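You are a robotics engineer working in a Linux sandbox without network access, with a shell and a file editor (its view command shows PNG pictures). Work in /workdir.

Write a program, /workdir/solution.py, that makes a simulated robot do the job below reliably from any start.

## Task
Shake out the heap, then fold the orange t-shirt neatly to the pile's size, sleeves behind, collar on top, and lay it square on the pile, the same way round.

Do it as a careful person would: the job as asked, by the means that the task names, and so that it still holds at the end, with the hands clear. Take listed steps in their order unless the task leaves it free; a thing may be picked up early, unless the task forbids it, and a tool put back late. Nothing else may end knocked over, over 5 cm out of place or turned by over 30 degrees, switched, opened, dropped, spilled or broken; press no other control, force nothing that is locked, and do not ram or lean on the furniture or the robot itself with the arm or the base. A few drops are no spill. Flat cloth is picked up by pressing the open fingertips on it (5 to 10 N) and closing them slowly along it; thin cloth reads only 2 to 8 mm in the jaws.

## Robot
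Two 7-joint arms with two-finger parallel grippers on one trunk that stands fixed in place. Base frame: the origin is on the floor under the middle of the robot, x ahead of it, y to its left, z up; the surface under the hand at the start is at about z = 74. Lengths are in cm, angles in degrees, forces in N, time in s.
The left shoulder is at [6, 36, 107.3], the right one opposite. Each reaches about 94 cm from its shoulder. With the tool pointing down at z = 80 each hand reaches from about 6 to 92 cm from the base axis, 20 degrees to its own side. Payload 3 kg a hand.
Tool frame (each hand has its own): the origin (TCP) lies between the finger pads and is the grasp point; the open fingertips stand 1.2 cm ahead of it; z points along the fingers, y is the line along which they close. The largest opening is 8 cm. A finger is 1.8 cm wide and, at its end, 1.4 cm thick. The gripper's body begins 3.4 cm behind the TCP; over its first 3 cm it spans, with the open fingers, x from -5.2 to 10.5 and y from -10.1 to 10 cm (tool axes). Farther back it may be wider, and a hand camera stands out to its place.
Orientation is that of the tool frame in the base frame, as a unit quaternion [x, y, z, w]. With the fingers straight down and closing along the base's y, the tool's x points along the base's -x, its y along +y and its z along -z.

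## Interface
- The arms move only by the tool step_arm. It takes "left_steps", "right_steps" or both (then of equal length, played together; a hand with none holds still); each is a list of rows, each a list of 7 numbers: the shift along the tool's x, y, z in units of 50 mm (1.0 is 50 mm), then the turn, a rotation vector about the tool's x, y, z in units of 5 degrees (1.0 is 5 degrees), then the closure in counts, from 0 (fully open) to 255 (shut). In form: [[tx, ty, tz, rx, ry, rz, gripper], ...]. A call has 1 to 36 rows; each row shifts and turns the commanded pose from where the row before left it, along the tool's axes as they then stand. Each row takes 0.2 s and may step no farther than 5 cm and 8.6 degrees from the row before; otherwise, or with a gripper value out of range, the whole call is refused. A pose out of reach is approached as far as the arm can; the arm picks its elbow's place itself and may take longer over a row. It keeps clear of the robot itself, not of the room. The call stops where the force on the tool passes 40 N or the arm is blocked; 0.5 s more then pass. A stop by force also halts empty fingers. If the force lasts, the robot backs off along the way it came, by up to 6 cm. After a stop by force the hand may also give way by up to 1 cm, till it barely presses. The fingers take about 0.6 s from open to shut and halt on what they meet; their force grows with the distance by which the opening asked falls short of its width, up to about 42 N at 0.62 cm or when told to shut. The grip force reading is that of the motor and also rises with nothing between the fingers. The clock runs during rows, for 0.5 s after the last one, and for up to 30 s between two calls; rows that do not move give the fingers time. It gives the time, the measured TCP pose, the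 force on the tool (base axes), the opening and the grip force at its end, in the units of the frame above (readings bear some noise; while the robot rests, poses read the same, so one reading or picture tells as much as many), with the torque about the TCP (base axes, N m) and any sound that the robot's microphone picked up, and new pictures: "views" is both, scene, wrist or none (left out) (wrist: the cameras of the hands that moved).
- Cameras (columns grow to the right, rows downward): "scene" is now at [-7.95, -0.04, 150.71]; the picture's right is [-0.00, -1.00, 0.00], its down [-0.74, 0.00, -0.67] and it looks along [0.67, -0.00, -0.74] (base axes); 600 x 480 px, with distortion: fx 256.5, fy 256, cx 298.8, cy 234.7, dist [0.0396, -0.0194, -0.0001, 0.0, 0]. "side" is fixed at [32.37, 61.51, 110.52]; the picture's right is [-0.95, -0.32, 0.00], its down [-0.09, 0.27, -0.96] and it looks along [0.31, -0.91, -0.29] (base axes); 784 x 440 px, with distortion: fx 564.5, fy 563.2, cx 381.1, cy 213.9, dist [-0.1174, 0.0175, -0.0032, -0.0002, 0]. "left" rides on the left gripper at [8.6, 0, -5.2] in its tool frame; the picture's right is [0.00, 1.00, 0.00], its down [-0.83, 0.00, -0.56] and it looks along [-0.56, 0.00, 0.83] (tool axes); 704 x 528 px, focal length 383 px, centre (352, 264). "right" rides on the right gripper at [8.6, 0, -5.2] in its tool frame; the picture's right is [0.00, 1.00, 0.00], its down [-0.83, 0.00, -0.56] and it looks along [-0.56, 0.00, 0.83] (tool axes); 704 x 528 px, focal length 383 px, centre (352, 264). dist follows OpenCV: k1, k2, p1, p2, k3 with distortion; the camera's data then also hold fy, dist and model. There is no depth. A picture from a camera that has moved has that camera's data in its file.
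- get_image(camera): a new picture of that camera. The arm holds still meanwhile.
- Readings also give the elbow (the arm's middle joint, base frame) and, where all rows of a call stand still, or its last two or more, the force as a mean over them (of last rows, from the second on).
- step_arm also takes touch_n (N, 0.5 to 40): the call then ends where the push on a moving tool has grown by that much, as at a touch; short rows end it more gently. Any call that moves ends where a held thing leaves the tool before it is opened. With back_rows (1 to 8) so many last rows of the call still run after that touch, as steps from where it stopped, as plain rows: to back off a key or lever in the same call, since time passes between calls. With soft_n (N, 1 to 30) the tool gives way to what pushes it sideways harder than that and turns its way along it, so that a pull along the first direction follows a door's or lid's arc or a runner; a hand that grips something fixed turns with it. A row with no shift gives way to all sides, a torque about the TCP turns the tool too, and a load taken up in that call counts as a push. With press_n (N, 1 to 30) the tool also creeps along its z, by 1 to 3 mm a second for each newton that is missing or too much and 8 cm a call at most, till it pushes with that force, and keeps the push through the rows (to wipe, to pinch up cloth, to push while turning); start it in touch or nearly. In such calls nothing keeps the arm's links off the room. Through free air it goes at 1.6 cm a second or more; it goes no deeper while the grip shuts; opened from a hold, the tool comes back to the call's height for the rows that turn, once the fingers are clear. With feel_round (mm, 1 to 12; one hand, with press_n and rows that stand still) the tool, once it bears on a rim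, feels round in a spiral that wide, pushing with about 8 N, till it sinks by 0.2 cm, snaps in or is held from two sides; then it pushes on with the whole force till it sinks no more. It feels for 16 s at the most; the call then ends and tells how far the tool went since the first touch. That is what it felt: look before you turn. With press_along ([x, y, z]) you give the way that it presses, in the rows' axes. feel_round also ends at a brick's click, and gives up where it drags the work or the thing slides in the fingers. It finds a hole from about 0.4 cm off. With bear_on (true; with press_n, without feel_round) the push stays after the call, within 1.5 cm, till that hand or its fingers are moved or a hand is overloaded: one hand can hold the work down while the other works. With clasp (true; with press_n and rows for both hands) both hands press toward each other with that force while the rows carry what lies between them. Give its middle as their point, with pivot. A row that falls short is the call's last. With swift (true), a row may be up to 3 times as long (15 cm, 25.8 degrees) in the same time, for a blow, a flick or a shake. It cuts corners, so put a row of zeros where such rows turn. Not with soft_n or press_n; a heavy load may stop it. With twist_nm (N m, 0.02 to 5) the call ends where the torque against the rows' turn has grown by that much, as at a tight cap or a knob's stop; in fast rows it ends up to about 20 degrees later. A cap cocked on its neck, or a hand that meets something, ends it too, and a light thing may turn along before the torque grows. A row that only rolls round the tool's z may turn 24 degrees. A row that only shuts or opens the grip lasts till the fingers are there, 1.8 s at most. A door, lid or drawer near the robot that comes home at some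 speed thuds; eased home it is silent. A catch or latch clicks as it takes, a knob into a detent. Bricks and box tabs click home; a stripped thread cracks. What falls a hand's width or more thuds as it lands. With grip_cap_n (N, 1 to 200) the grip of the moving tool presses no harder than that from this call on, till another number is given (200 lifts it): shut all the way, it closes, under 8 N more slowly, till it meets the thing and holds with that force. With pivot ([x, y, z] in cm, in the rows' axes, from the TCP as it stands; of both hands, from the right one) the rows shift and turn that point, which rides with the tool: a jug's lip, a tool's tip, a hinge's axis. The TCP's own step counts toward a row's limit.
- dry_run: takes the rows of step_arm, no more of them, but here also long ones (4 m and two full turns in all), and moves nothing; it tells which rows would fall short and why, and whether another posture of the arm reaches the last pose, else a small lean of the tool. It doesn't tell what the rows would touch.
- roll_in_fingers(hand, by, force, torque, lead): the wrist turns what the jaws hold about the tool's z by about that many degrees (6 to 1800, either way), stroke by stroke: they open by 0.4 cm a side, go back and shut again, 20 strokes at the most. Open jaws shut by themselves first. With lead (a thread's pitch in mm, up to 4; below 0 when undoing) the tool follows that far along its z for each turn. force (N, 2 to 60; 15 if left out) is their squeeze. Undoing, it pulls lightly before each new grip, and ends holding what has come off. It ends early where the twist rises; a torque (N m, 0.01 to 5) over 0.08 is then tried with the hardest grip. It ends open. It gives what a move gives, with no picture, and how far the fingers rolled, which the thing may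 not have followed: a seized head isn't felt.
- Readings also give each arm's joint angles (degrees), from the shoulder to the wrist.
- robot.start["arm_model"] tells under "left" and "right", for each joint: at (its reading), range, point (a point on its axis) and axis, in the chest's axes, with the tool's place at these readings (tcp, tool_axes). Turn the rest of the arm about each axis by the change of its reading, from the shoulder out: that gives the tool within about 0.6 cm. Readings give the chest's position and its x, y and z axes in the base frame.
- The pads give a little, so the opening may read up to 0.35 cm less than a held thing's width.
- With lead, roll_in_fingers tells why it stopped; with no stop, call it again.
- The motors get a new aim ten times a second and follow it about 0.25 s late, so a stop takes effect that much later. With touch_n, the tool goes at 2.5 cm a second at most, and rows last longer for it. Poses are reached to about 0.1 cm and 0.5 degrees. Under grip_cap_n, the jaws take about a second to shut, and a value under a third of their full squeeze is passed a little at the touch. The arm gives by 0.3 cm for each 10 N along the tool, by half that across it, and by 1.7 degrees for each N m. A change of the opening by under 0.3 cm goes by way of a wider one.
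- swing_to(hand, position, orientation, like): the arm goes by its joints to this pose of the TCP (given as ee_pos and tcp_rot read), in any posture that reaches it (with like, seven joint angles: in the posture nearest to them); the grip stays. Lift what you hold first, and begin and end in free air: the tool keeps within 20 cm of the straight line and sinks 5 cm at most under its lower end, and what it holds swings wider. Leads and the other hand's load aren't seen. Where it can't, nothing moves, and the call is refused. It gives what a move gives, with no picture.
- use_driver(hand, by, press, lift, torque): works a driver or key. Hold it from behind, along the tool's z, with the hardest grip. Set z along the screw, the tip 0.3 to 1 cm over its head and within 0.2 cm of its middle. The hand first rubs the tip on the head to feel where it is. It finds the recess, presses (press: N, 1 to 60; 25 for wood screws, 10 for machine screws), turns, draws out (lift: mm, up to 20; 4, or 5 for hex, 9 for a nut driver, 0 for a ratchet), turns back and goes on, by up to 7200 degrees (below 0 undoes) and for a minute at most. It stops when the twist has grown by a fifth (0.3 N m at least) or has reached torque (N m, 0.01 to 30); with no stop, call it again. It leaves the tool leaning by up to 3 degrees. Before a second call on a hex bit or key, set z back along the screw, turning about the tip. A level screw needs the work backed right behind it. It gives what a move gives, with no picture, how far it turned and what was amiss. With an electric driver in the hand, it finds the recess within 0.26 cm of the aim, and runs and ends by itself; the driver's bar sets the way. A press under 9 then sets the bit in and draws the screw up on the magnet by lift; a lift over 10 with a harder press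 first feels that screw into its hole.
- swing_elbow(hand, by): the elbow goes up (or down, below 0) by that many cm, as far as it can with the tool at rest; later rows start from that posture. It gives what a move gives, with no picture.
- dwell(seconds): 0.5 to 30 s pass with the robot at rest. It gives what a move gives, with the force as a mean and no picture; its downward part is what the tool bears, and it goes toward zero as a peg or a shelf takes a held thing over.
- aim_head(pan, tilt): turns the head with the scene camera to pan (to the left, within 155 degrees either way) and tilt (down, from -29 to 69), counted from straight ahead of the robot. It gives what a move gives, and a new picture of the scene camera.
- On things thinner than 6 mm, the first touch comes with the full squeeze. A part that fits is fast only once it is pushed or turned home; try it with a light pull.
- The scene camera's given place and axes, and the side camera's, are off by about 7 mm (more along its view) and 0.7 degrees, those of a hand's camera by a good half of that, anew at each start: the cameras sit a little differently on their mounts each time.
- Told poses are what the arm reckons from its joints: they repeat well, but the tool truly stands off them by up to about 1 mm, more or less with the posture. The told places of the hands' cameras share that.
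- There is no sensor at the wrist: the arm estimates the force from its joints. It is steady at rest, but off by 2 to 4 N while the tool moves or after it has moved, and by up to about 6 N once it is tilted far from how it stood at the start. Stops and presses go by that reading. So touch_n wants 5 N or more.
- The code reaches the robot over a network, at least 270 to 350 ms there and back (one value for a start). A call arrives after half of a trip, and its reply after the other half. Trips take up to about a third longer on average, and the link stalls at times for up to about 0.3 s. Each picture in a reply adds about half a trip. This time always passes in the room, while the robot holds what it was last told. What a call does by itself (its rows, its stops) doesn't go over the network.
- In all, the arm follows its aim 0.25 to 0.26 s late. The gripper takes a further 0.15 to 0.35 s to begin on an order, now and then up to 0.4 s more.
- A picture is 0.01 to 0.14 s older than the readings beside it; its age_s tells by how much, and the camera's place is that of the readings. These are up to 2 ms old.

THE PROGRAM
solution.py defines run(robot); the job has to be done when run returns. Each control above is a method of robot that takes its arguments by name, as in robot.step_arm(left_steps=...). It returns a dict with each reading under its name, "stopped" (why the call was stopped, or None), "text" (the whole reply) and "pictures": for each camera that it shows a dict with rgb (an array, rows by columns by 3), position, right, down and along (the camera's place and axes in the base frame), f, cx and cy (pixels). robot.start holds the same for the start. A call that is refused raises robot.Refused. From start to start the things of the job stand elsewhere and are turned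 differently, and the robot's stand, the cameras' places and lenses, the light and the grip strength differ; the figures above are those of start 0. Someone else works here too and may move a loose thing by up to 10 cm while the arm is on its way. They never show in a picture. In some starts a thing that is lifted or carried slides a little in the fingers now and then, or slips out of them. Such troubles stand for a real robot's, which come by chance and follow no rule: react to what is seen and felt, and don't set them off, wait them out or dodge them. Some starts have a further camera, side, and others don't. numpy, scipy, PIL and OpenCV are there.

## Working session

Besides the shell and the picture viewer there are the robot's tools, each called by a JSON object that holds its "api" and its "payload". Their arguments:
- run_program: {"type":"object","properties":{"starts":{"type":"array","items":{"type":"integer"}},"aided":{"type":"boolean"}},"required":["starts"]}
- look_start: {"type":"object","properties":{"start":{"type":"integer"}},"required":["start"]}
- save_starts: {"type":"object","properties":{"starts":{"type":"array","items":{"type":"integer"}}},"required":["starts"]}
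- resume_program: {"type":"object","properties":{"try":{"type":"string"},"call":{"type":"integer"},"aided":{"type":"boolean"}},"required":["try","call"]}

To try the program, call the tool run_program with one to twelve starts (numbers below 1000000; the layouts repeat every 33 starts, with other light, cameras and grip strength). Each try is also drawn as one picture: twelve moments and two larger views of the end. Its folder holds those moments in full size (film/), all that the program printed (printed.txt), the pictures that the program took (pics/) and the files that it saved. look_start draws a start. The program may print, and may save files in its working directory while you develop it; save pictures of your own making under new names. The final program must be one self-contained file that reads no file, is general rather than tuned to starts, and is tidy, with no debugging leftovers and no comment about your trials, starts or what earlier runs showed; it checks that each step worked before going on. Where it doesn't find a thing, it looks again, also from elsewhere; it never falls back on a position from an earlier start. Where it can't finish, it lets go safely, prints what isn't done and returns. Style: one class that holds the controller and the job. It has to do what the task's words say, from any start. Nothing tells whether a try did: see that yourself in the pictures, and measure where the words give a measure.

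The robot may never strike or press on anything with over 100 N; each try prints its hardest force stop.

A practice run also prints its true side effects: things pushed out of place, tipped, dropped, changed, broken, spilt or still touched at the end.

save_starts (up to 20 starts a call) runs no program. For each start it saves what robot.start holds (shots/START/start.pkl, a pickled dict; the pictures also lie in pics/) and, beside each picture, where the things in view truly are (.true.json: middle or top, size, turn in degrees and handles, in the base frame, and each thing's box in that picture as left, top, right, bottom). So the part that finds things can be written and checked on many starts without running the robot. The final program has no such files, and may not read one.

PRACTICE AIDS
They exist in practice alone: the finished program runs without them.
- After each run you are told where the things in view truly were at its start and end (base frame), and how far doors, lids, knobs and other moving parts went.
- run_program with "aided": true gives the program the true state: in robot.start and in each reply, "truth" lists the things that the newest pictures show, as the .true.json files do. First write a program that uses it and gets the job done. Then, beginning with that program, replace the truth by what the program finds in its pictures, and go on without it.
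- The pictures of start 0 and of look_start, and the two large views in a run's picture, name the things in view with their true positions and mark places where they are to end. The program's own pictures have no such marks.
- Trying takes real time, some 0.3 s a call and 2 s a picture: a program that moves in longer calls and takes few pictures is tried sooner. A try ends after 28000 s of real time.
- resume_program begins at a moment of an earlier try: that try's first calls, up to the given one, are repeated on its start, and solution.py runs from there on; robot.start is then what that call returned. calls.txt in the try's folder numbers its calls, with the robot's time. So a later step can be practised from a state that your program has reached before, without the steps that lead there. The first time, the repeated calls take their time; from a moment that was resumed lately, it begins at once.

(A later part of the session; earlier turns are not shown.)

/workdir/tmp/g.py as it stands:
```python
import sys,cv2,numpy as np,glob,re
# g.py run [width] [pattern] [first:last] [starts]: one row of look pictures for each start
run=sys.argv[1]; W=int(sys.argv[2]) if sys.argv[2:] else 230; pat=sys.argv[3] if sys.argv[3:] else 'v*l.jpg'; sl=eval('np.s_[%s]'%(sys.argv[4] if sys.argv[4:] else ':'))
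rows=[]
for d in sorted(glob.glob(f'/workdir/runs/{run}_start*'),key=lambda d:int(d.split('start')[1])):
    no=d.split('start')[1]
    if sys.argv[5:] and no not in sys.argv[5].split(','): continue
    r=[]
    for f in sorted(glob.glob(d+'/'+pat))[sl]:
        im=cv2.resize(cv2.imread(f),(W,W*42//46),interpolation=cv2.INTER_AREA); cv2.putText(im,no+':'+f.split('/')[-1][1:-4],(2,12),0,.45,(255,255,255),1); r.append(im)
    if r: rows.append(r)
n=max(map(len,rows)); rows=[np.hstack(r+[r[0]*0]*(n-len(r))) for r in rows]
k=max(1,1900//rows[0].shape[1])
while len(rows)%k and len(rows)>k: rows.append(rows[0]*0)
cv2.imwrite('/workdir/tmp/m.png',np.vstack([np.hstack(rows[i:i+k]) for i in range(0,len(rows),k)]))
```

```bash
cd /workdir; python3 tmp/g.py 013 170; grep -B1 -E '> recover|REFUSED' runs/013_start*/log.txt | grep -v '^--' | cut -c14-200 | sed 's/.log.txt//' | head -30
```

```text
t17-#64 [632s t=195.2] close | l [38.1, 18.7, 75.6] F[-3, 0, 2] g2.0/1 e[28, 49, 128] | r [37.6, -8.4, 75.4] F[-1, 1, 1] g1.08/1 e[19, -20, 133] STOP row 4 (right hand): the force
t17:  > recover ['stopped in row 4 (right hand): the force on the tool passed its limit at 40 N (the readings are from after the stop); the commanded pose is now the measured one'
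t19-#100 [1224s t=333.7] pinch | l [32.1, 22.2, 85.7] F[2, 1, 2] g4.0/0 e[6, 34, 140] | r [57.8, 25.7, 85.8] F[1, 0, 0] g4.03/0 e[34, -21, 116] 
t19:  > recover ['a hand did not get to its place'] {}
t29-#46 [435s t=135.6] close | l [57.7, 28.0, 75.6] F[-1, 0, 3] g2.62/1 e[30, 47, 126] | r [43.4, -11.5, 75.4] F[0, 0, 0] g2.7/0 e[24, -24, 132] STOP row 4 (right hand): the force
t29:  > recover ['stopped in row 4 (right hand): the force on the tool passed its limit at 40 N (the readings are from after the stop); the commanded pose is now the measured one'
t29-#74 [813s t=224.6] shake | l [58.0, 32.6, 118.0] F[1, 0, -1] g0.0/26 e[12, 47, 138] | r [58.0, -20.6, 118.0] F[0, 1, -1] g0.43/10 e[12, -34, 139] 
t29:  > recover ['the cloth is not in the fingers'] {}
```

View /workdir/tmp/m.png

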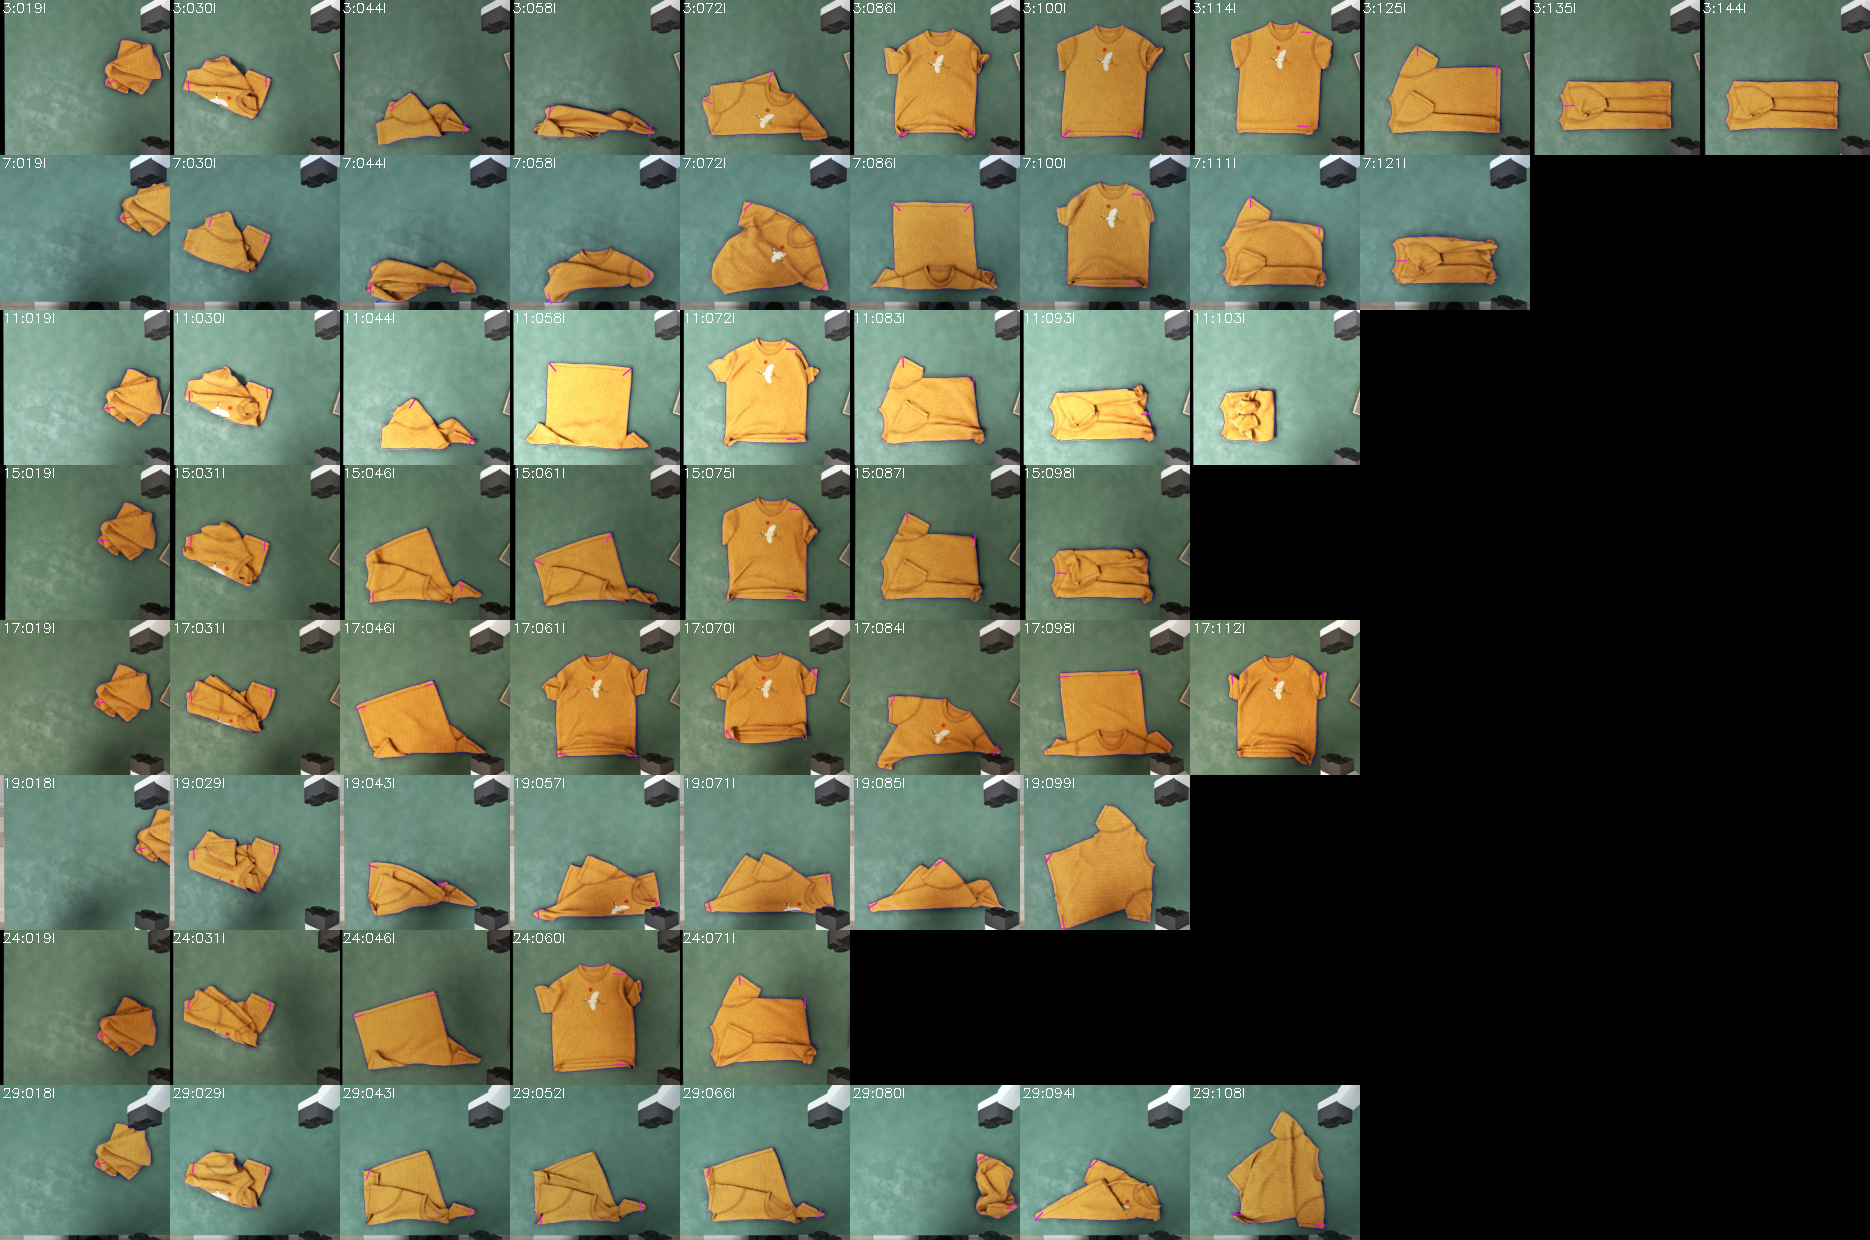

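```bash
cd /workdir; wc -l dev/main.py dev/dbg.py dev/x1.py; cat dev/main.py
```

```text
  666 dev/main.py
   61 dev/dbg.py
   23 dev/x1.py
  750 total
"""Shake out a heaped t-shirt, fold it to the size of the pile and lay it on the pile.

Lengths are in cm and angles in degrees, in the robot's base frame.
"""
from itertools import combinations, permutations
from types import SimpleNamespace

import cv2
import numpy as np
from scipy import ndimage as ndi
from scipy.spatial.transform import Rotation as Rot

HANDS = ("left", "right")
SHOULDER = {"left": np.array([6.0, 36.0, 107.3]), "right": np.array([6.0, -36.0, 107.3])}
VIEW_YAW = {"left": -90.0, "right": 160.0}
FINGERTIP = 1.2        # fingertips ahead of the TCP
TABLE_Z = 74.0
CAMERA_PITCH = 34.0    # between a hand's camera and its fingers
SCALE = 7              # pixels per cm in a top view
MAP_CORNER = np.array([125.0, 100.0])
MAP_SIZE = (110, 200)
PARTS = {"at": slice(0, 2), "z": 2, "yaw": 3, "lean": slice(4, 6), "opening": 6}
STEP = 0.5             # between the points of an outline


def unit(v):
    return v / np.maximum(np.linalg.norm(v, axis=-1, keepdims=True), 1e-9)


def left_of(v):
    return np.stack([-v[..., 1], v[..., 0]], -1)


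def heading(v):
    return float(np.degrees(np.arctan2(v[1], v[0])))


def direction(angle):
    return np.array([np.cos(np.radians(angle)), np.sin(np.radians(angle))])


def nearest_turn(angle, near, period=180.0):
    """The angle, changed by whole periods, that lies nearest to `near`."""
    return near + (angle - near + period / 2) % period - period / 2


def to_cm(pixels):
    return MAP_CORNER - np.asarray(pixels, float)[..., ::-1] / SCALE


def to_pixels(points):
    return (MAP_CORNER - np.asarray(points, float))[..., ::-1] * SCALE


def sample(image, points):
    """A top view's values at points of the table."""
    pixels = to_pixels(points)
    return ndi.map_coordinates(image, [pixels[..., 1], pixels[..., 0]], order=1)


def colours_at(picture, points):
    """What a picture shows at a grid of points in the base frame; black outside of it."""
    ray = points - np.asarray(picture["position"])
    depth = np.maximum(ray @ np.asarray(picture["along"]), 1e-3)
    x, y = ray @ np.asarray(picture["right"]) / depth, ray @ np.asarray(picture["down"]) / depth
    if picture.get("dist") is not None:
        k1, k2, p1, p2, k3 = picture["dist"]
        r = np.minimum(x * x + y * y, 3.0)
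        gain = 1 + k1 * r + k2 * r ** 2 + k3 * r ** 3
        x, y = (x * gain + 2 * p1 * x * y + p2 * (r + 2 * x * x),
                y * gain + 2 * p2 * x * y + p1 * (r + 2 * y * y))
    column = np.clip(picture["f"] * x + picture["cx"], -9, 9999)
    row = np.clip((picture.get("fy") or picture["f"]) * y + picture["cy"], -9, 9999)
    return cv2.remap(np.asarray(picture["rgb"], np.uint8), column.astype(np.float32),
                     row.astype(np.float32), cv2.INTER_LINEAR)


def top_view(picture, z):
    """A picture as a map of the level plane at height z."""
    rows, columns = np.indices((MAP_SIZE[0] * SCALE, MAP_SIZE[1] * SCALE))
    plane = to_cm(np.stack([columns, rows], -1))
    return colours_at(picture, np.dstack([plane, np.full(rows.shape, z)]))


def disc(radius):
    size = 2 * round(radius * SCALE) + 1
    return cv2.getStructuringElement(cv2.MORPH_ELLIPSE, (size, size))


def cloth_masks(image):
    """Where a top view shows orange cloth, print included, and where its pale print."""
    red, green, blue = cv2.split(cv2.GaussianBlur(image.astype(np.float32), (0, 0), 0.8) + 3)
    orange = ((red > 0.98 * green) & (red > 1.65 * blue) & (red > 35)).astype(np.uint8)
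    orange = cv2.morphologyEx(orange, cv2.MORPH_OPEN, disc(0.45))
    if not orange.any():
        return orange, orange
    near = cv2.dilate(orange, disc(2.5))
    table_tint = np.median((red / green)[near > orange])
    pale = near & (red > 0.8 * np.median(red[orange > 0])) & (red > 1.13 * table_tint * green)
    pale = cv2.morphologyEx(pale & (blue > 0.55 * red), cv2.MORPH_OPEN, disc(0.3))
    return cv2.morphologyEx(orange | pale, cv2.MORPH_CLOSE, disc(0.6)), pale


def patches(mask, least_area):
    """The separate patches of a top view's mask, with their holes filled, largest first."""
    found = []
    for contour in cv2.findContours(mask, cv2.RETR_EXTERNAL, cv2.CHAIN_APPROX_NONE)[0]:
        area = cv2.contourArea(contour) / SCALE ** 2
        if area < least_area:
            continue
        filled = cv2.drawContours(np.zeros_like(mask), [contour], 0, 1, -1)
        line = ndi.gaussian_filter1d(to_cm(contour[:, 0]), 1.5, axis=0, mode="wrap")
        if cv2.contourArea(line.astype(np.float32), True) < 0:
            line = line[::-1]
        line = np.vstack([line, line[:1]])
        run = np.r_[0, np.cumsum(np.linalg.norm(np.diff(line, axis=0), axis=1))]
        even = np.arange(0, run[-1], STEP)
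        outline = np.stack([np.interp(even, run, line[:, k]) for k in (0, 1)], 1)
        centre = to_cm(np.argwhere(filled).mean(0)[::-1])
        found.append(SimpleNamespace(mask=filled, outline=outline, area=area, centre=centre))
    return sorted(found, key=lambda patch: -patch.area)


def table_bounds(image):
    """The lowest and the highest x and y of the green table top in the middle of a top view."""
    tint = np.log(cv2.GaussianBlur(image.astype(np.float32), (0, 0), 4) + 3)
    tint = tint[..., 1] - tint[..., 0]
    rows, columns = np.array(tint.shape) // 3
    green = tint > np.median(tint[rows:-rows // 2, columns:-columns]) - 0.11
    top = patches(cv2.morphologyEx(green.astype(np.uint8), cv2.MORPH_OPEN, disc(2.0)), 0)[0]
    return np.percentile(top.outline, [3, 97], axis=0)


def corners(patch, radius=3.0):
    """The tips of an outline, with their way inward and the share of cloth around them."""
    span = np.arange(-radius, radius + 0.01, 0.25)
    around = np.stack(np.meshgrid(span, span), -1).reshape(-1, 2)
    around = around[np.linalg.norm(around, axis=1) <= radius]
    inside = sample(patch.mask.astype(np.float32), patch.outline[:, None] + around)
    share = ndi.gaussian_filter1d(inside.mean(1), 1.0, mode="wrap")
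    tips = np.flatnonzero((share == ndi.minimum_filter1d(share, 11, mode="wrap")) & (share < 0.44))
    return [SimpleNamespace(index=i, at=patch.outline[i], inward=unit(inside[i] @ around),
                            share=share[i]) for i in tips]


def stitching(patch, image):
    """How clearly a dark line of stitches runs inside each point of an outline."""
    shade = ndi.gaussian_filter(np.log(image[..., :2].sum(-1, dtype=np.float32) + 10), 0.6)
    line = ndi.gaussian_filter1d(patch.outline, 1.0, axis=0, mode="wrap")
    inward = left_of(unit(np.roll(line, -3, 0) - np.roll(line, 3, 0)))
    depths = np.arange(0.5, 2.95, 0.1)
    band = sample(shade, line[:, None] + depths[:, None] * inward[:, None])
    band = ndi.uniform_filter1d(band, 7, axis=0, mode="wrap")
    dip = np.minimum(band[:, :-10], band[:, 10:]) - band[:, 5:-5]
    return np.clip(dip.max(1) / 0.05, 0, 1)


def stitched_edges(patch, shortest, longest):
    """The straight pieces of an outline from corner to corner, the most like a hem first."""
    stitched, edges = stitching(patch, patch.image), []
    for first, last in permutations(corners(patch), 2):
        piece = np.arange(first.index, first.index + (last.index - first.index) % len(stitched))
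        chord = np.linalg.norm(last.at - first.at)
        if max(shortest, 0.9 * len(piece) * STEP) < chord < longest:
            score = stitched.take(piece, mode="wrap").mean() - 8 * max(first.share + last.share - 0.73, 0)
            edges.append(SimpleNamespace(ends=(first, last), score=score))
    return sorted(edges, key=lambda edge: -edge.score)


def frame_of(patch, near):
    """The rectangle around a patch; its axis is the side's direction nearest to `near`."""
    axis = direction(nearest_turn(cv2.minAreaRect(patch.outline.astype(np.float32))[2], near, 90))
    axes = np.array([axis, left_of(axis)])
    low, high = np.percentile(patch.outline @ axes.T, [1, 99], axis=0)
    length, width = high - low
    return SimpleNamespace(centre=(low + high) / 2 @ axes, axis=axis, length=length, width=width,
                           fill=patch.area / length / width)


def line_through(points, near):
    """A point and the direction, on the side of `near`, of the line that most points lie on."""
    fit = cv2.fitLine(points.astype(np.float32), cv2.DIST_L1, 0, 0.01, 0.01).ravel().astype(float)
    return fit[2:], fit[:2] * np.sign(fit[:2] @ near)


def orientation(yaw, lean):
    """The fingers point down, are turned by yaw and then swing out along the vector `lean`."""
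    return (Rot.from_rotvec([lean[1], -lean[0], 0], degrees=True)
            * Rot.from_euler("yz", [180, yaw], degrees=True))


def easy_yaw(hand, at):
    """The yaw in the middle of a wrist's range."""
    return heading(at - SHOULDER[hand][:2]) + (-45 if hand == "left" else 45)


def in_reach(hand, at, z, lean):
    fingers = orientation(0, lean).apply([0, 0, 1])
    flange = np.r_[at, z] - 20.7 * fingers - SHOULDER[hand]
    return 25 < np.hypot(flange @ fingers, np.linalg.norm(np.cross(flange, fingers)) - 8.8) < 68


def spot(hand, at, z, lean=(0, 0), **more):
    """A waypoint, with as much further lean from or to the shoulder as the arm needs."""
    outward = unit(at - SHOULDER[hand][:2])
    leans = [lean + outward * angle for angle in sorted(range(-40, 56, 2), key=abs)]
    lean = next((each for each in leans if in_reach(hand, at, z, each)), leans[-1])
    return dict(at=at, z=z, lean=lean, **more)


def grip_at(hand, at, yaw, slack=0):
    """A waypoint that sets both fingertips on a point of the table, or None if out of reach."""
    for turn in sorted(range(-slack, slack + 1, 15), key=abs):
        for angle in (8, 0, 16, -8, 24, -16, 32, -21):
            lean = angle * direction(yaw + turn + 180)
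            if abs(yaw + turn - easy_yaw(hand, at)) < 150 and in_reach(hand, at, TABLE_Z + 1, lean):
                return dict(at=at, yaw=yaw + turn, lean=lean)
    return None


def grips_at(points, closing=None, slack=0):
    """Shares two points out between the hands so that the arms keep apart, or gives None.

    The fingers close across the line between the points, or along the `closing` directions.
    """
    best, best_room = None, 8.0
    for order in permutations((0, 1)):
        line = nearest_turn(heading(points[order[0]] - points[order[1]]), 90, 360)
        grips, arms = {}, []
        for hand, k, yaw in zip(HANDS, order, (line - 180, line)):
            if closing is not None:
                yaw = nearest_turn(heading(closing[k]) + 90, yaw - 5 * np.sign(SHOULDER[hand][1]))
            grips[hand] = grip_at(hand, points[k], yaw, slack)
            arms.append(np.linspace(SHOULDER[hand][:2], points[k]))
        room = np.linalg.norm(arms[0][:, None] - arms[1], axis=2).min()
        if all(grips.values()) and room > best_room:
            best, best_room = grips, room
    return best


def row_between(start, end):
    before, after = orientation(start[3], start[4:6]), orientation(end[3], end[4:6])
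    shift = before.inv().apply(end[:3] - start[:3]) / 5
    turn = (before.inv() * after).as_rotvec(degrees=True) / 5
    return [*np.round(np.r_[shift, turn], 6).tolist(), round(255 * (1 - float(end[6]) / 8))]


class ShirtFolder:
    """Drives both arms through the job. A step that fails raises RuntimeError."""

    def __init__(self, robot):
        self.robot = robot
        self.readings = robot.start
        self.opening = dict.fromkeys(HANDS, 8.0)
        self.camera_error = dict.fromkeys(HANDS, np.zeros(2))
        self.table = self.pile = self.pile_z = self.near_x = self.work_y = None

    # Moving

    def pose(self, hand):
        """x, y, z, yaw, the lean's x and y, and the opening."""
        tool = Rot.from_quat(self.readings[hand + "_tcp_rot"])
        fingers = tool.apply([0, 0, 1])
        lean = unit(fingers[:2]) * np.degrees(np.arctan2(np.hypot(*fingers[:2]), -fingers[2]))
        yaw = -(orientation(0, lean).inv() * tool).as_rotvec(degrees=True)[2]
        place = np.array(self.readings[hand + "_ee_pos"])
        return np.r_[place, nearest_turn(yaw, easy_yaw(hand, place[:2]), 360), lean, self.opening[hand]]

    def move(self, *legs, pace=4.5, **options):
        """Goes through legs {hand: waypoint}. What a waypoint doesn't name stays as it is."""
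        tracks = {hand: [self.pose(hand)] for leg in legs for hand in leg}
        for leg in legs:
            goals, count = {hand: track[-1].copy() for hand, track in tracks.items()}, 1
            for hand, waypoint in leg.items():
                for name in PARTS.keys() & waypoint.keys():
                    goals[hand][PARTS[name]] = waypoint[name]
                goals[hand][:3] += waypoint.get("by", 0)
                change = goals[hand] - tracks[hand][-1]
                needed = max(np.linalg.norm(change[:3]) / pace, np.linalg.norm(change[3:6]) / 7.4)
                count = max(count, waypoint.get("rows", 1), int(np.ceil(needed)))
            for hand, track in tracks.items():
                steps = np.linspace(track[-1], goals[hand], count + 1)[1:]
                if "rows" not in leg.get(hand, {}):
                    steps[:, 6] = goals[hand][6]
                track.extend(steps)
        rows = {hand: list(map(row_between, track, track[1:])) for hand, track in tracks.items()}
        for first in range(0, max(map(len, rows.values())), 36):
            self.readings = self.robot.step_arm(
                **{hand + "_steps": rows[hand][first:first + 36] for hand in rows}, **options)
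            aims = {hand: track[:first + 37][-1] for hand, track in tracks.items()}
            self.opening.update({hand: aim[6] for hand, aim in aims.items()})
            stopped = self.readings["stopped"]
            if stopped and "touch_n" in options and "left the tool" not in stopped:
                return
            if stopped:
                raise RuntimeError(stopped)
            miss = max(np.linalg.norm(self.pose(hand)[:3] - aim[:3]) for hand, aim in aims.items())
            if miss > 3 and "press_n" not in options:
                raise RuntimeError("a hand did not get to its place")

    def swing(self, hand, at, z, yaw, lean):
        """Goes through free air into the posture that keeps the elbow upright."""
        if np.abs(self.pose(hand)[:6] - np.r_[at, z, yaw, lean]).max() < 1:
            return
        try:
            self.readings = self.robot.swing_to(
                hand=hand, position=np.r_[at, z].tolist(), like=self.robot.start[hand + "_joint angles"],
                orientation=orientation(yaw, lean).as_quat().tolist())
        except self.robot.Refused:
            self.move({hand: dict(at=at, z=z, yaw=yaw, lean=lean)})
        if self.readings["stopped"]:
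            raise RuntimeError(self.readings["stopped"])

    def park(self, hand):
        y = self.work_y + 32 if hand == "left" else max(self.pile.centre[1] - 5, self.table[0, 1] + 24)
        self.swing(hand, (50, y), TABLE_Z + 28, easy_yaw(hand, (50, y)), (0, 0))
< truncated lines 322-390 >
...HANDS}
        self.let_go(HANDS, (way, 0))
        return places

    # Looking

    def picture_from(self, hand, at, turn=0):
        """A picture from a hand's camera, looking straight down on a point."""
        yaw = VIEW_YAW[hand] + turn
        side = direction(yaw + 180)
        self.park("right" if hand == "left" else "left")
        if self.opening[hand] < 8:
            self.move({hand: dict(opening=8.0)})
        self.swing(hand, at - 4.2 * side, TABLE_Z + 44, yaw, CAMERA_PITCH * side)
        picture = self.robot.get_image(camera=hand)["pictures"][hand]
        return {**picture, "position": picture["position"] - np.r_[self.camera_error[hand], 0]}

    def cloth_in(self, picture, z, without_pile=False):
        """The patches of cloth that a picture shows on the table."""
        image = top_view(picture, z)
        cloth, pale = cloth_masks(image)
        allowed = cv2.rectangle(np.zeros_like(cloth), *to_pixels(self.table).astype(int).tolist(), 1, -1)
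        if without_pile:
            box = cv2.boxPoints((self.pile.centre, (self.pile.length + 5, self.pile.width + 5),
                                 heading(self.pile.axis)))
            eye = picture["position"]
            top = eye[:2] + (box - eye[:2]) * (eye[2] - z) / (eye[2] - self.pile_z)
            cv2.fillConvexPoly(allowed, cv2.convexHull(to_pixels([*box, *top]).astype(np.int32)), 0)
        found = patches(cloth & allowed, 60)
        for patch in found:
            patch.image = image
            patch.print_area = np.count_nonzero(pale & patch.mask) / SCALE ** 2
        return found

    def patch_at(self, picture, at, z):
        found = self.cloth_in(picture, z)
        if not found:
            raise RuntimeError("no cloth is in view")
        return min(found, key=lambda patch: np.linalg.norm(patch.centre - at))

    def calibrate(self, hand, over, cloth, turn):
        """Finds a camera's mounting error: it turns with the camera, while the cloth stays."""
        turned, plain = (self.patch_at(self.picture_from(hand, over, angle), cloth,
                                       TABLE_Z).centre for angle in (turn, 0))
        rotation = np.array([direction(turn), direction(turn + 90)]).T
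        error = np.linalg.solve(np.eye(2) - rotation, plain - turned)
        if np.linalg.norm(error) < 2:
            self.camera_error[hand] = self.camera_error[hand] + error

    def survey(self):
        picture = self.robot.get_image(camera="scene")["pictures"]["scene"]
        self.table = table_bounds(top_view(picture, TABLE_Z))
        found = self.cloth_in(picture, TABLE_Z + 3)[:2]
        heap, pile = sorted((frame_of(patch, 0) for patch in found), key=lambda frame: frame.fill)
        self.pile = pile
        self.near_x = max(self.table[0, 0] + 7, 40)
        self.work_y = min(max(pile.centre[1] + 45, 6), self.table[1, 1] - 29)
        self.calibrate("right", pile.centre, pile.centre, -60)
        self.move({"right": dict(at=pile.centre, z=TABLE_Z + 10, lean=(0, 0), opening=3.0)})
        self.move({"right": dict(z=TABLE_Z + 2)}, pace=0.4, touch_n=6)
        self.pile_z = self.pose("right")[2] - FINGERTIP
        self.move({"right": dict(by=(0, 0, 4))})
        self.find_pile()
        self.calibrate("left", np.array([56, max(heap.centre[1], 5)]), heap.centre, -90)

    def find_pile(self):
        patch = self.patch_at(self.picture_from("right", self.pile.centre), self.pile.centre,
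                              self.pile_z)
        pile = frame_of(patch, heading(self.pile.axis))
        self.pile = pile
        return patch

    def look(self):
        picture = self.picture_from("left", np.array([57, max(self.work_y - 5, 5)]))
        found = self.cloth_in(picture, TABLE_Z + 0.5, without_pile=True)
        if not found:
            raise RuntimeError("the shirt is not in view")
        return found[0]

    def find_hem(self, shirt):
        """The hem's two corners, and the shirt's measures if it lies open; None for what is missing."""
        edges = stitched_edges(shirt, 1.58 * self.pile.width, 2.1 * self.pile.width)
        for edge in edges:
            flat = self.measure_flat(shirt, edge.ends)
            if flat and flat.skew < 6:
                return edge.ends, flat
        return (edges[0].ends if edges and edges[0].score > 0.62 else None), None

    def rated_corners(self, shirt, let_go_at):
        """The corners, rated by how like a cuff they look, or looked before they were moved."""
        tips, cuffs = corners(shirt), stitched_edges(shirt, 0.3 * self.pile.width, 0.6 * self.pile.width)
        for tip in tips:
            earlier = [cuff for at, cuff in let_go_at if np.linalg.norm(tip.at - at) < 7]
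            tip.cuff = max([0, *earlier, *(edge.score for edge in cuffs for end in edge.ends if end.index == tip.index)])
            tip.rating, tip.was_held = tip.cuff - 2 * tip.share, bool(earlier)
        return tips

    def measure_flat(self, shirt, hem):
        """The middle line and the sizes of a shirt that lies open, or None."""
        base = (hem[0].at + hem[1].at) / 2
        width = np.linalg.norm(hem[1].at - hem[0].at)
        along = (shirt.outline - base) @ left_of(unit(hem[1].at - hem[0].at))
        if along.max() < 1.18 * width:
            return None
        top = shirt.outline[along > along.max() - 2.5]
        order = top @ (hem[1].at - hem[0].at)
        axis = unit((top[order.argmin()] + top[order.argmax()]) / 2 - base)
        along, across = ((shirt.outline - base) @ np.array([axis, left_of(axis)]).T).T
        body = (np.abs(across) < 0.36 * width) | (along < 0.45 * along.max())
        mirrored = (shirt.outline - 2 * across[:, None] * left_of(axis))[body]
        skew = np.linalg.norm(mirrored[:, None] - shirt.outline, axis=2).min(1).max()
        sleeve = min(across.max(), -across.min()) - width / 2
        return SimpleNamespace(base=base, axis=axis, width=width, length=along.max(), along=along,
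                               across=across, skew=skew, sleeve=sleeve,
                               even=skew < 2.2 and shirt.area > 0.88 * width * along.max(), face_up=shirt.print_area > 6)

    # Shaking out

    def lift_by_corner(self, tip):
        """Shakes the shirt out from one corner and draws it out on the table."""
        at = tip.at + 2.4 * tip.inward
        hand = "left"
        self.pinch({hand: grip_at(hand, at, nearest_turn(heading(tip.inward) + 90, -100), 90)}, width=5, clear=7)
        start = np.array([55, self.work_y - 22])
        self.move({hand: spot(hand, at, TABLE_Z + 26)}, {hand: spot(hand, start + (0, 12), TABLE_Z + 56)})
        self.shake([hand])
        self.move({hand: spot(hand, start, TABLE_Z + 42, yaw=-25)},
                  {hand: spot(hand, start + (4, 46), TABLE_Z + 4)})
        self.let_go([hand])

    def shake_out(self, grips, drop, forward=False):
        """Stretches and shakes the shirt between two corners, and draws it out on the table."""
        self.pinch(grips)
        self.lift(drop)
        middle, z = (58, self.work_y), TABLE_Z + drop + 9
        self.move(self.abreast(middle, z, 56), pace=1, touch_n=5)
        span = self.span() - 1.5
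        self.move(self.abreast(middle, z, span))
        self.shake(HANDS)
        return self.lay_down(drop, span, forward)

    def hem_grips(self, hem):
        edge = unit(hem[1].at - hem[0].at)
        inward = [unit(left_of(edge) + way * edge) for way in (1, -1)]
        return grips_at([end.at + 2.2 * way for end, way in zip(hem, inward)], inward, 90)

    def best_pair(self, tips):
        """The two corners to hold next, and the grips for them."""
        pairs = [(one.rating + other.rating + 0.015 * gap, (one, other)) for one, other in combinations(tips, 2)
                 if (gap := np.linalg.norm(one.at - other.at)) > 25 and not (one.was_held and other.was_held)]
        for _, pair in sorted(pairs, key=lambda rated: -rated[0]):
            grips = grips_at([tip.at + 2.2 * tip.inward for tip in pair], slack=90)
            if grips:
                return pair, grips
        return None, None

    def spread(self):
        """Shakes the shirt out till it lies flat and face up."""
        let_go_at = []
        for _ in range(self.ROUNDS):
            shirt = self.look()
            hem, flat = self.find_hem(shirt)
            if flat and flat.even and flat.face_up and abs(flat.axis[0]) > 0.95:
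                return flat
            tips, let_go_at = self.rated_corners(shirt, let_go_at), []
            pair, grips = self.best_pair(tips)
            try:
                if hem and self.hem_grips(hem):
                    grips = self.hem_grips(hem)
                    top_faces_robot = (hem[1].at - hem[0].at) @ (grips["left"]["at"] - grips["right"]["at"]) > 0
                    self.shake_out(grips, 41, forward=bool(flat) and flat.face_up == top_faces_robot)
                elif pair:
                    for hand, at in self.shake_out(grips, 35).items():
                        held = min(pair, key=lambda tip: np.linalg.norm(tip.at - grips[hand]["at"]))
                        let_go_at.append((at, held.cuff))
                else:
                    self.lift_by_corner(max(tips, key=lambda tip: tip.rating - 0.2 * tip.inward[1]))
            except RuntimeError as setback:
                self.recover(setback)
        raise RuntimeError("the shirt would not come flat")

    def recover(self, setback):
        """Puts down whatever is still held."""
        holding = [hand for hand in HANDS if self.opening[hand] == 0 and self.readings[hand + "_finger_gap"] > 0.08]
        if holding:
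            self.move({hand: spot(hand, np.array([self.near_x + 6, self.pose(hand)[1]]), TABLE_Z + 8) for hand in holding})
        self.let_go(HANDS)

    # Folding

    def fold_first_side(self, flat):
        """Lifts the shirt by one fold line and lays it face down, so that this side falls on top."""
        side = -np.sign(flat.axis[0]) * (self.pile.width / 2 + 0.4)
        shoulder = flat.along[np.abs(flat.across - side) < 0.6].max()
        origin = flat.base + side * left_of(flat.axis)
        near, far = sorted((origin + 1.8 * flat.axis, origin + (shoulder - 2.4) * flat.axis), key=tuple)
        line = heading(far - near)
        self.pinch({"left": grip_at("left", far, line - 180, 15), "right": grip_at("right", near, line, 15)})
        drop = 0.78 * flat.width + abs(side)
        self.lift(drop - 4)
        self.lay_down(drop, self.span() + 0.5)
        return np.array([0, np.sign(flat.axis[0])])

    def measure_strip(self, to_collar):
        """The shirt's outline along and across its folded near edge, counted from the hem."""
        shirt = self.look()
        normal = left_of(unit(np.roll(shirt.outline, -3, 0) - np.roll(shirt.outline, 3, 0)))
        origin, axis = line_through(shirt.outline[(normal[:, 0] > 0.9) & (shirt.outline[:, 0] < shirt.centre[0])], to_collar)
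        axes = np.array([axis, left_of(axis) * np.sign(left_of(axis)[0])])
        local = (shirt.outline - origin) @ axes.T
        hem = np.percentile(local[:, 0], 6)
        along, across = local[:, 0] - hem, local[:, 1]
        top = across[along > along.max() - 1.5]
        return SimpleNamespace(shirt=shirt, origin=origin + hem * axis, axes=axes, along=along, across=across,
                               length=along.max(), collar=(top.min() + top.max()) / 2)

    def turn_over(self, ends, way, height):
        """Takes what the hands hold over to {hand: point} in a flat arch, and lets go."""
        starts = {hand: self.pose(hand) for hand in ends}
        legs = []
        for angle in np.linspace(0, np.pi, 9)[1:]:
            share = (1 - np.cos(angle)) / 2
            legs.append({hand: spot(hand, start[:2] + share * (ends[hand] - start[:2]),
                                    start[2] + share * (height - start[2])
                                    + np.sin(angle) * min(0.36 * np.linalg.norm(ends[hand] - start[:2]), 8),
                                    start[4:6] - way * 24 * angle / np.pi)
                         for hand, start in starts.items()})
        self.move(*legs, pace=2.5)
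        self.check_hold(ends)
        self.let_go(ends, way)

    def fold_second_side(self, strip):
        width = np.clip(2 * strip.collar, self.pile.width, self.pile.width + 1.5)
        cuff = strip.across.argmax()
        hem = np.array([1.7, strip.across[np.abs(strip.along - 2) < 1].max() - 1.3])
        grips = np.array([hem, (strip.along[cuff], strip.across[cuff] - 2)])
        ends = grips * (1, -1) + (0, 2 * width + 2.7)
        hands = HANDS if strip.axes[0, 1] < 0 else HANDS[::-1]
        self.pinch(grips_at(strip.origin + grips @ strip.axes, [strip.axes[1]] * 2, 45))
        self.turn_over(dict(zip(hands, strip.origin + ends @ strip.axes)), -strip.axes[1], TABLE_Z + 3.4)

    def fold_in_half(self, strip):
        middle = np.median(strip.across[strip.across > 0.8 * strip.across.max()]) / 2
        grip, end, way = (strip.length - 4, 6.1, -1) if self.NECK else (1.8, strip.length - 7.4, 1)
        hand = "left" if way * strip.axes[0, 1] < 0 else "right"
        grip, end = strip.origin + np.array([(grip, middle), (end, middle)]) @ strip.axes
        self.pinch({hand: grip_at(hand, grip, nearest_turn(heading(strip.axes[1]), -150 * np.sign(SHOULDER[hand][1])))})
        self.turn_over({hand: end}, way * strip.axes[0], TABLE_Z + 4)
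        return way * strip.axes[0]

    def carry(self, to_collar):
        packet = frame_of(self.look(), heading(to_collar))
        self.find_pile()
        pile = self.pile
        grip = packet.centre - (packet.length / 2 - 2) * packet.axis
        self.pinch({"right": grip_at("right", grip, nearest_turn(heading(packet.axis) + 90, 90, 360))}, width=6, clear=6)
        yaw = heading(pile.axis) + 90
        end = pile.centre - (packet.length / 2 - 1.5) * pile.axis
        high = self.pile_z + packet.length
        self.move({"right": spot("right", grip + 5 * packet.axis, TABLE_Z + 12)},
                  {"right": spot("right", grip + 16 * packet.axis, high + 4)}, pace=2.5, views="scene")
        self.check_hold(["right"])
        self.move({"right": spot("right", end + (pile.length + 2) * pile.axis, high + 4, yaw=yaw)},
                  {"right": dict(z=high - 2)}, pace=3, views="scene")
        self.move({"right": spot("right", end + (pile.length - 8) * pile.axis, high - 5, 15 * pile.axis)},
                  {"right": spot("right", end + 3 * pile.axis, self.pile_z + 7, 22 * pile.axis)},
                  {"right": spot("right", end, self.pile_z + 2.6, 25 * pile.axis)}, pace=2)
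        self.check_hold(["right"])
        self.let_go(["right"], -pile.axis)

    ROUNDS = 6

    def run(self):
        self.survey()
        to_collar = self.fold_first_side(self.spread())
        self.fold_second_side(self.measure_strip(to_collar))
        self.carry(self.fold_in_half(self.measure_strip(to_collar)))
        self.find_pile()


def run(robot):
    ShirtFolder(robot).run()
```

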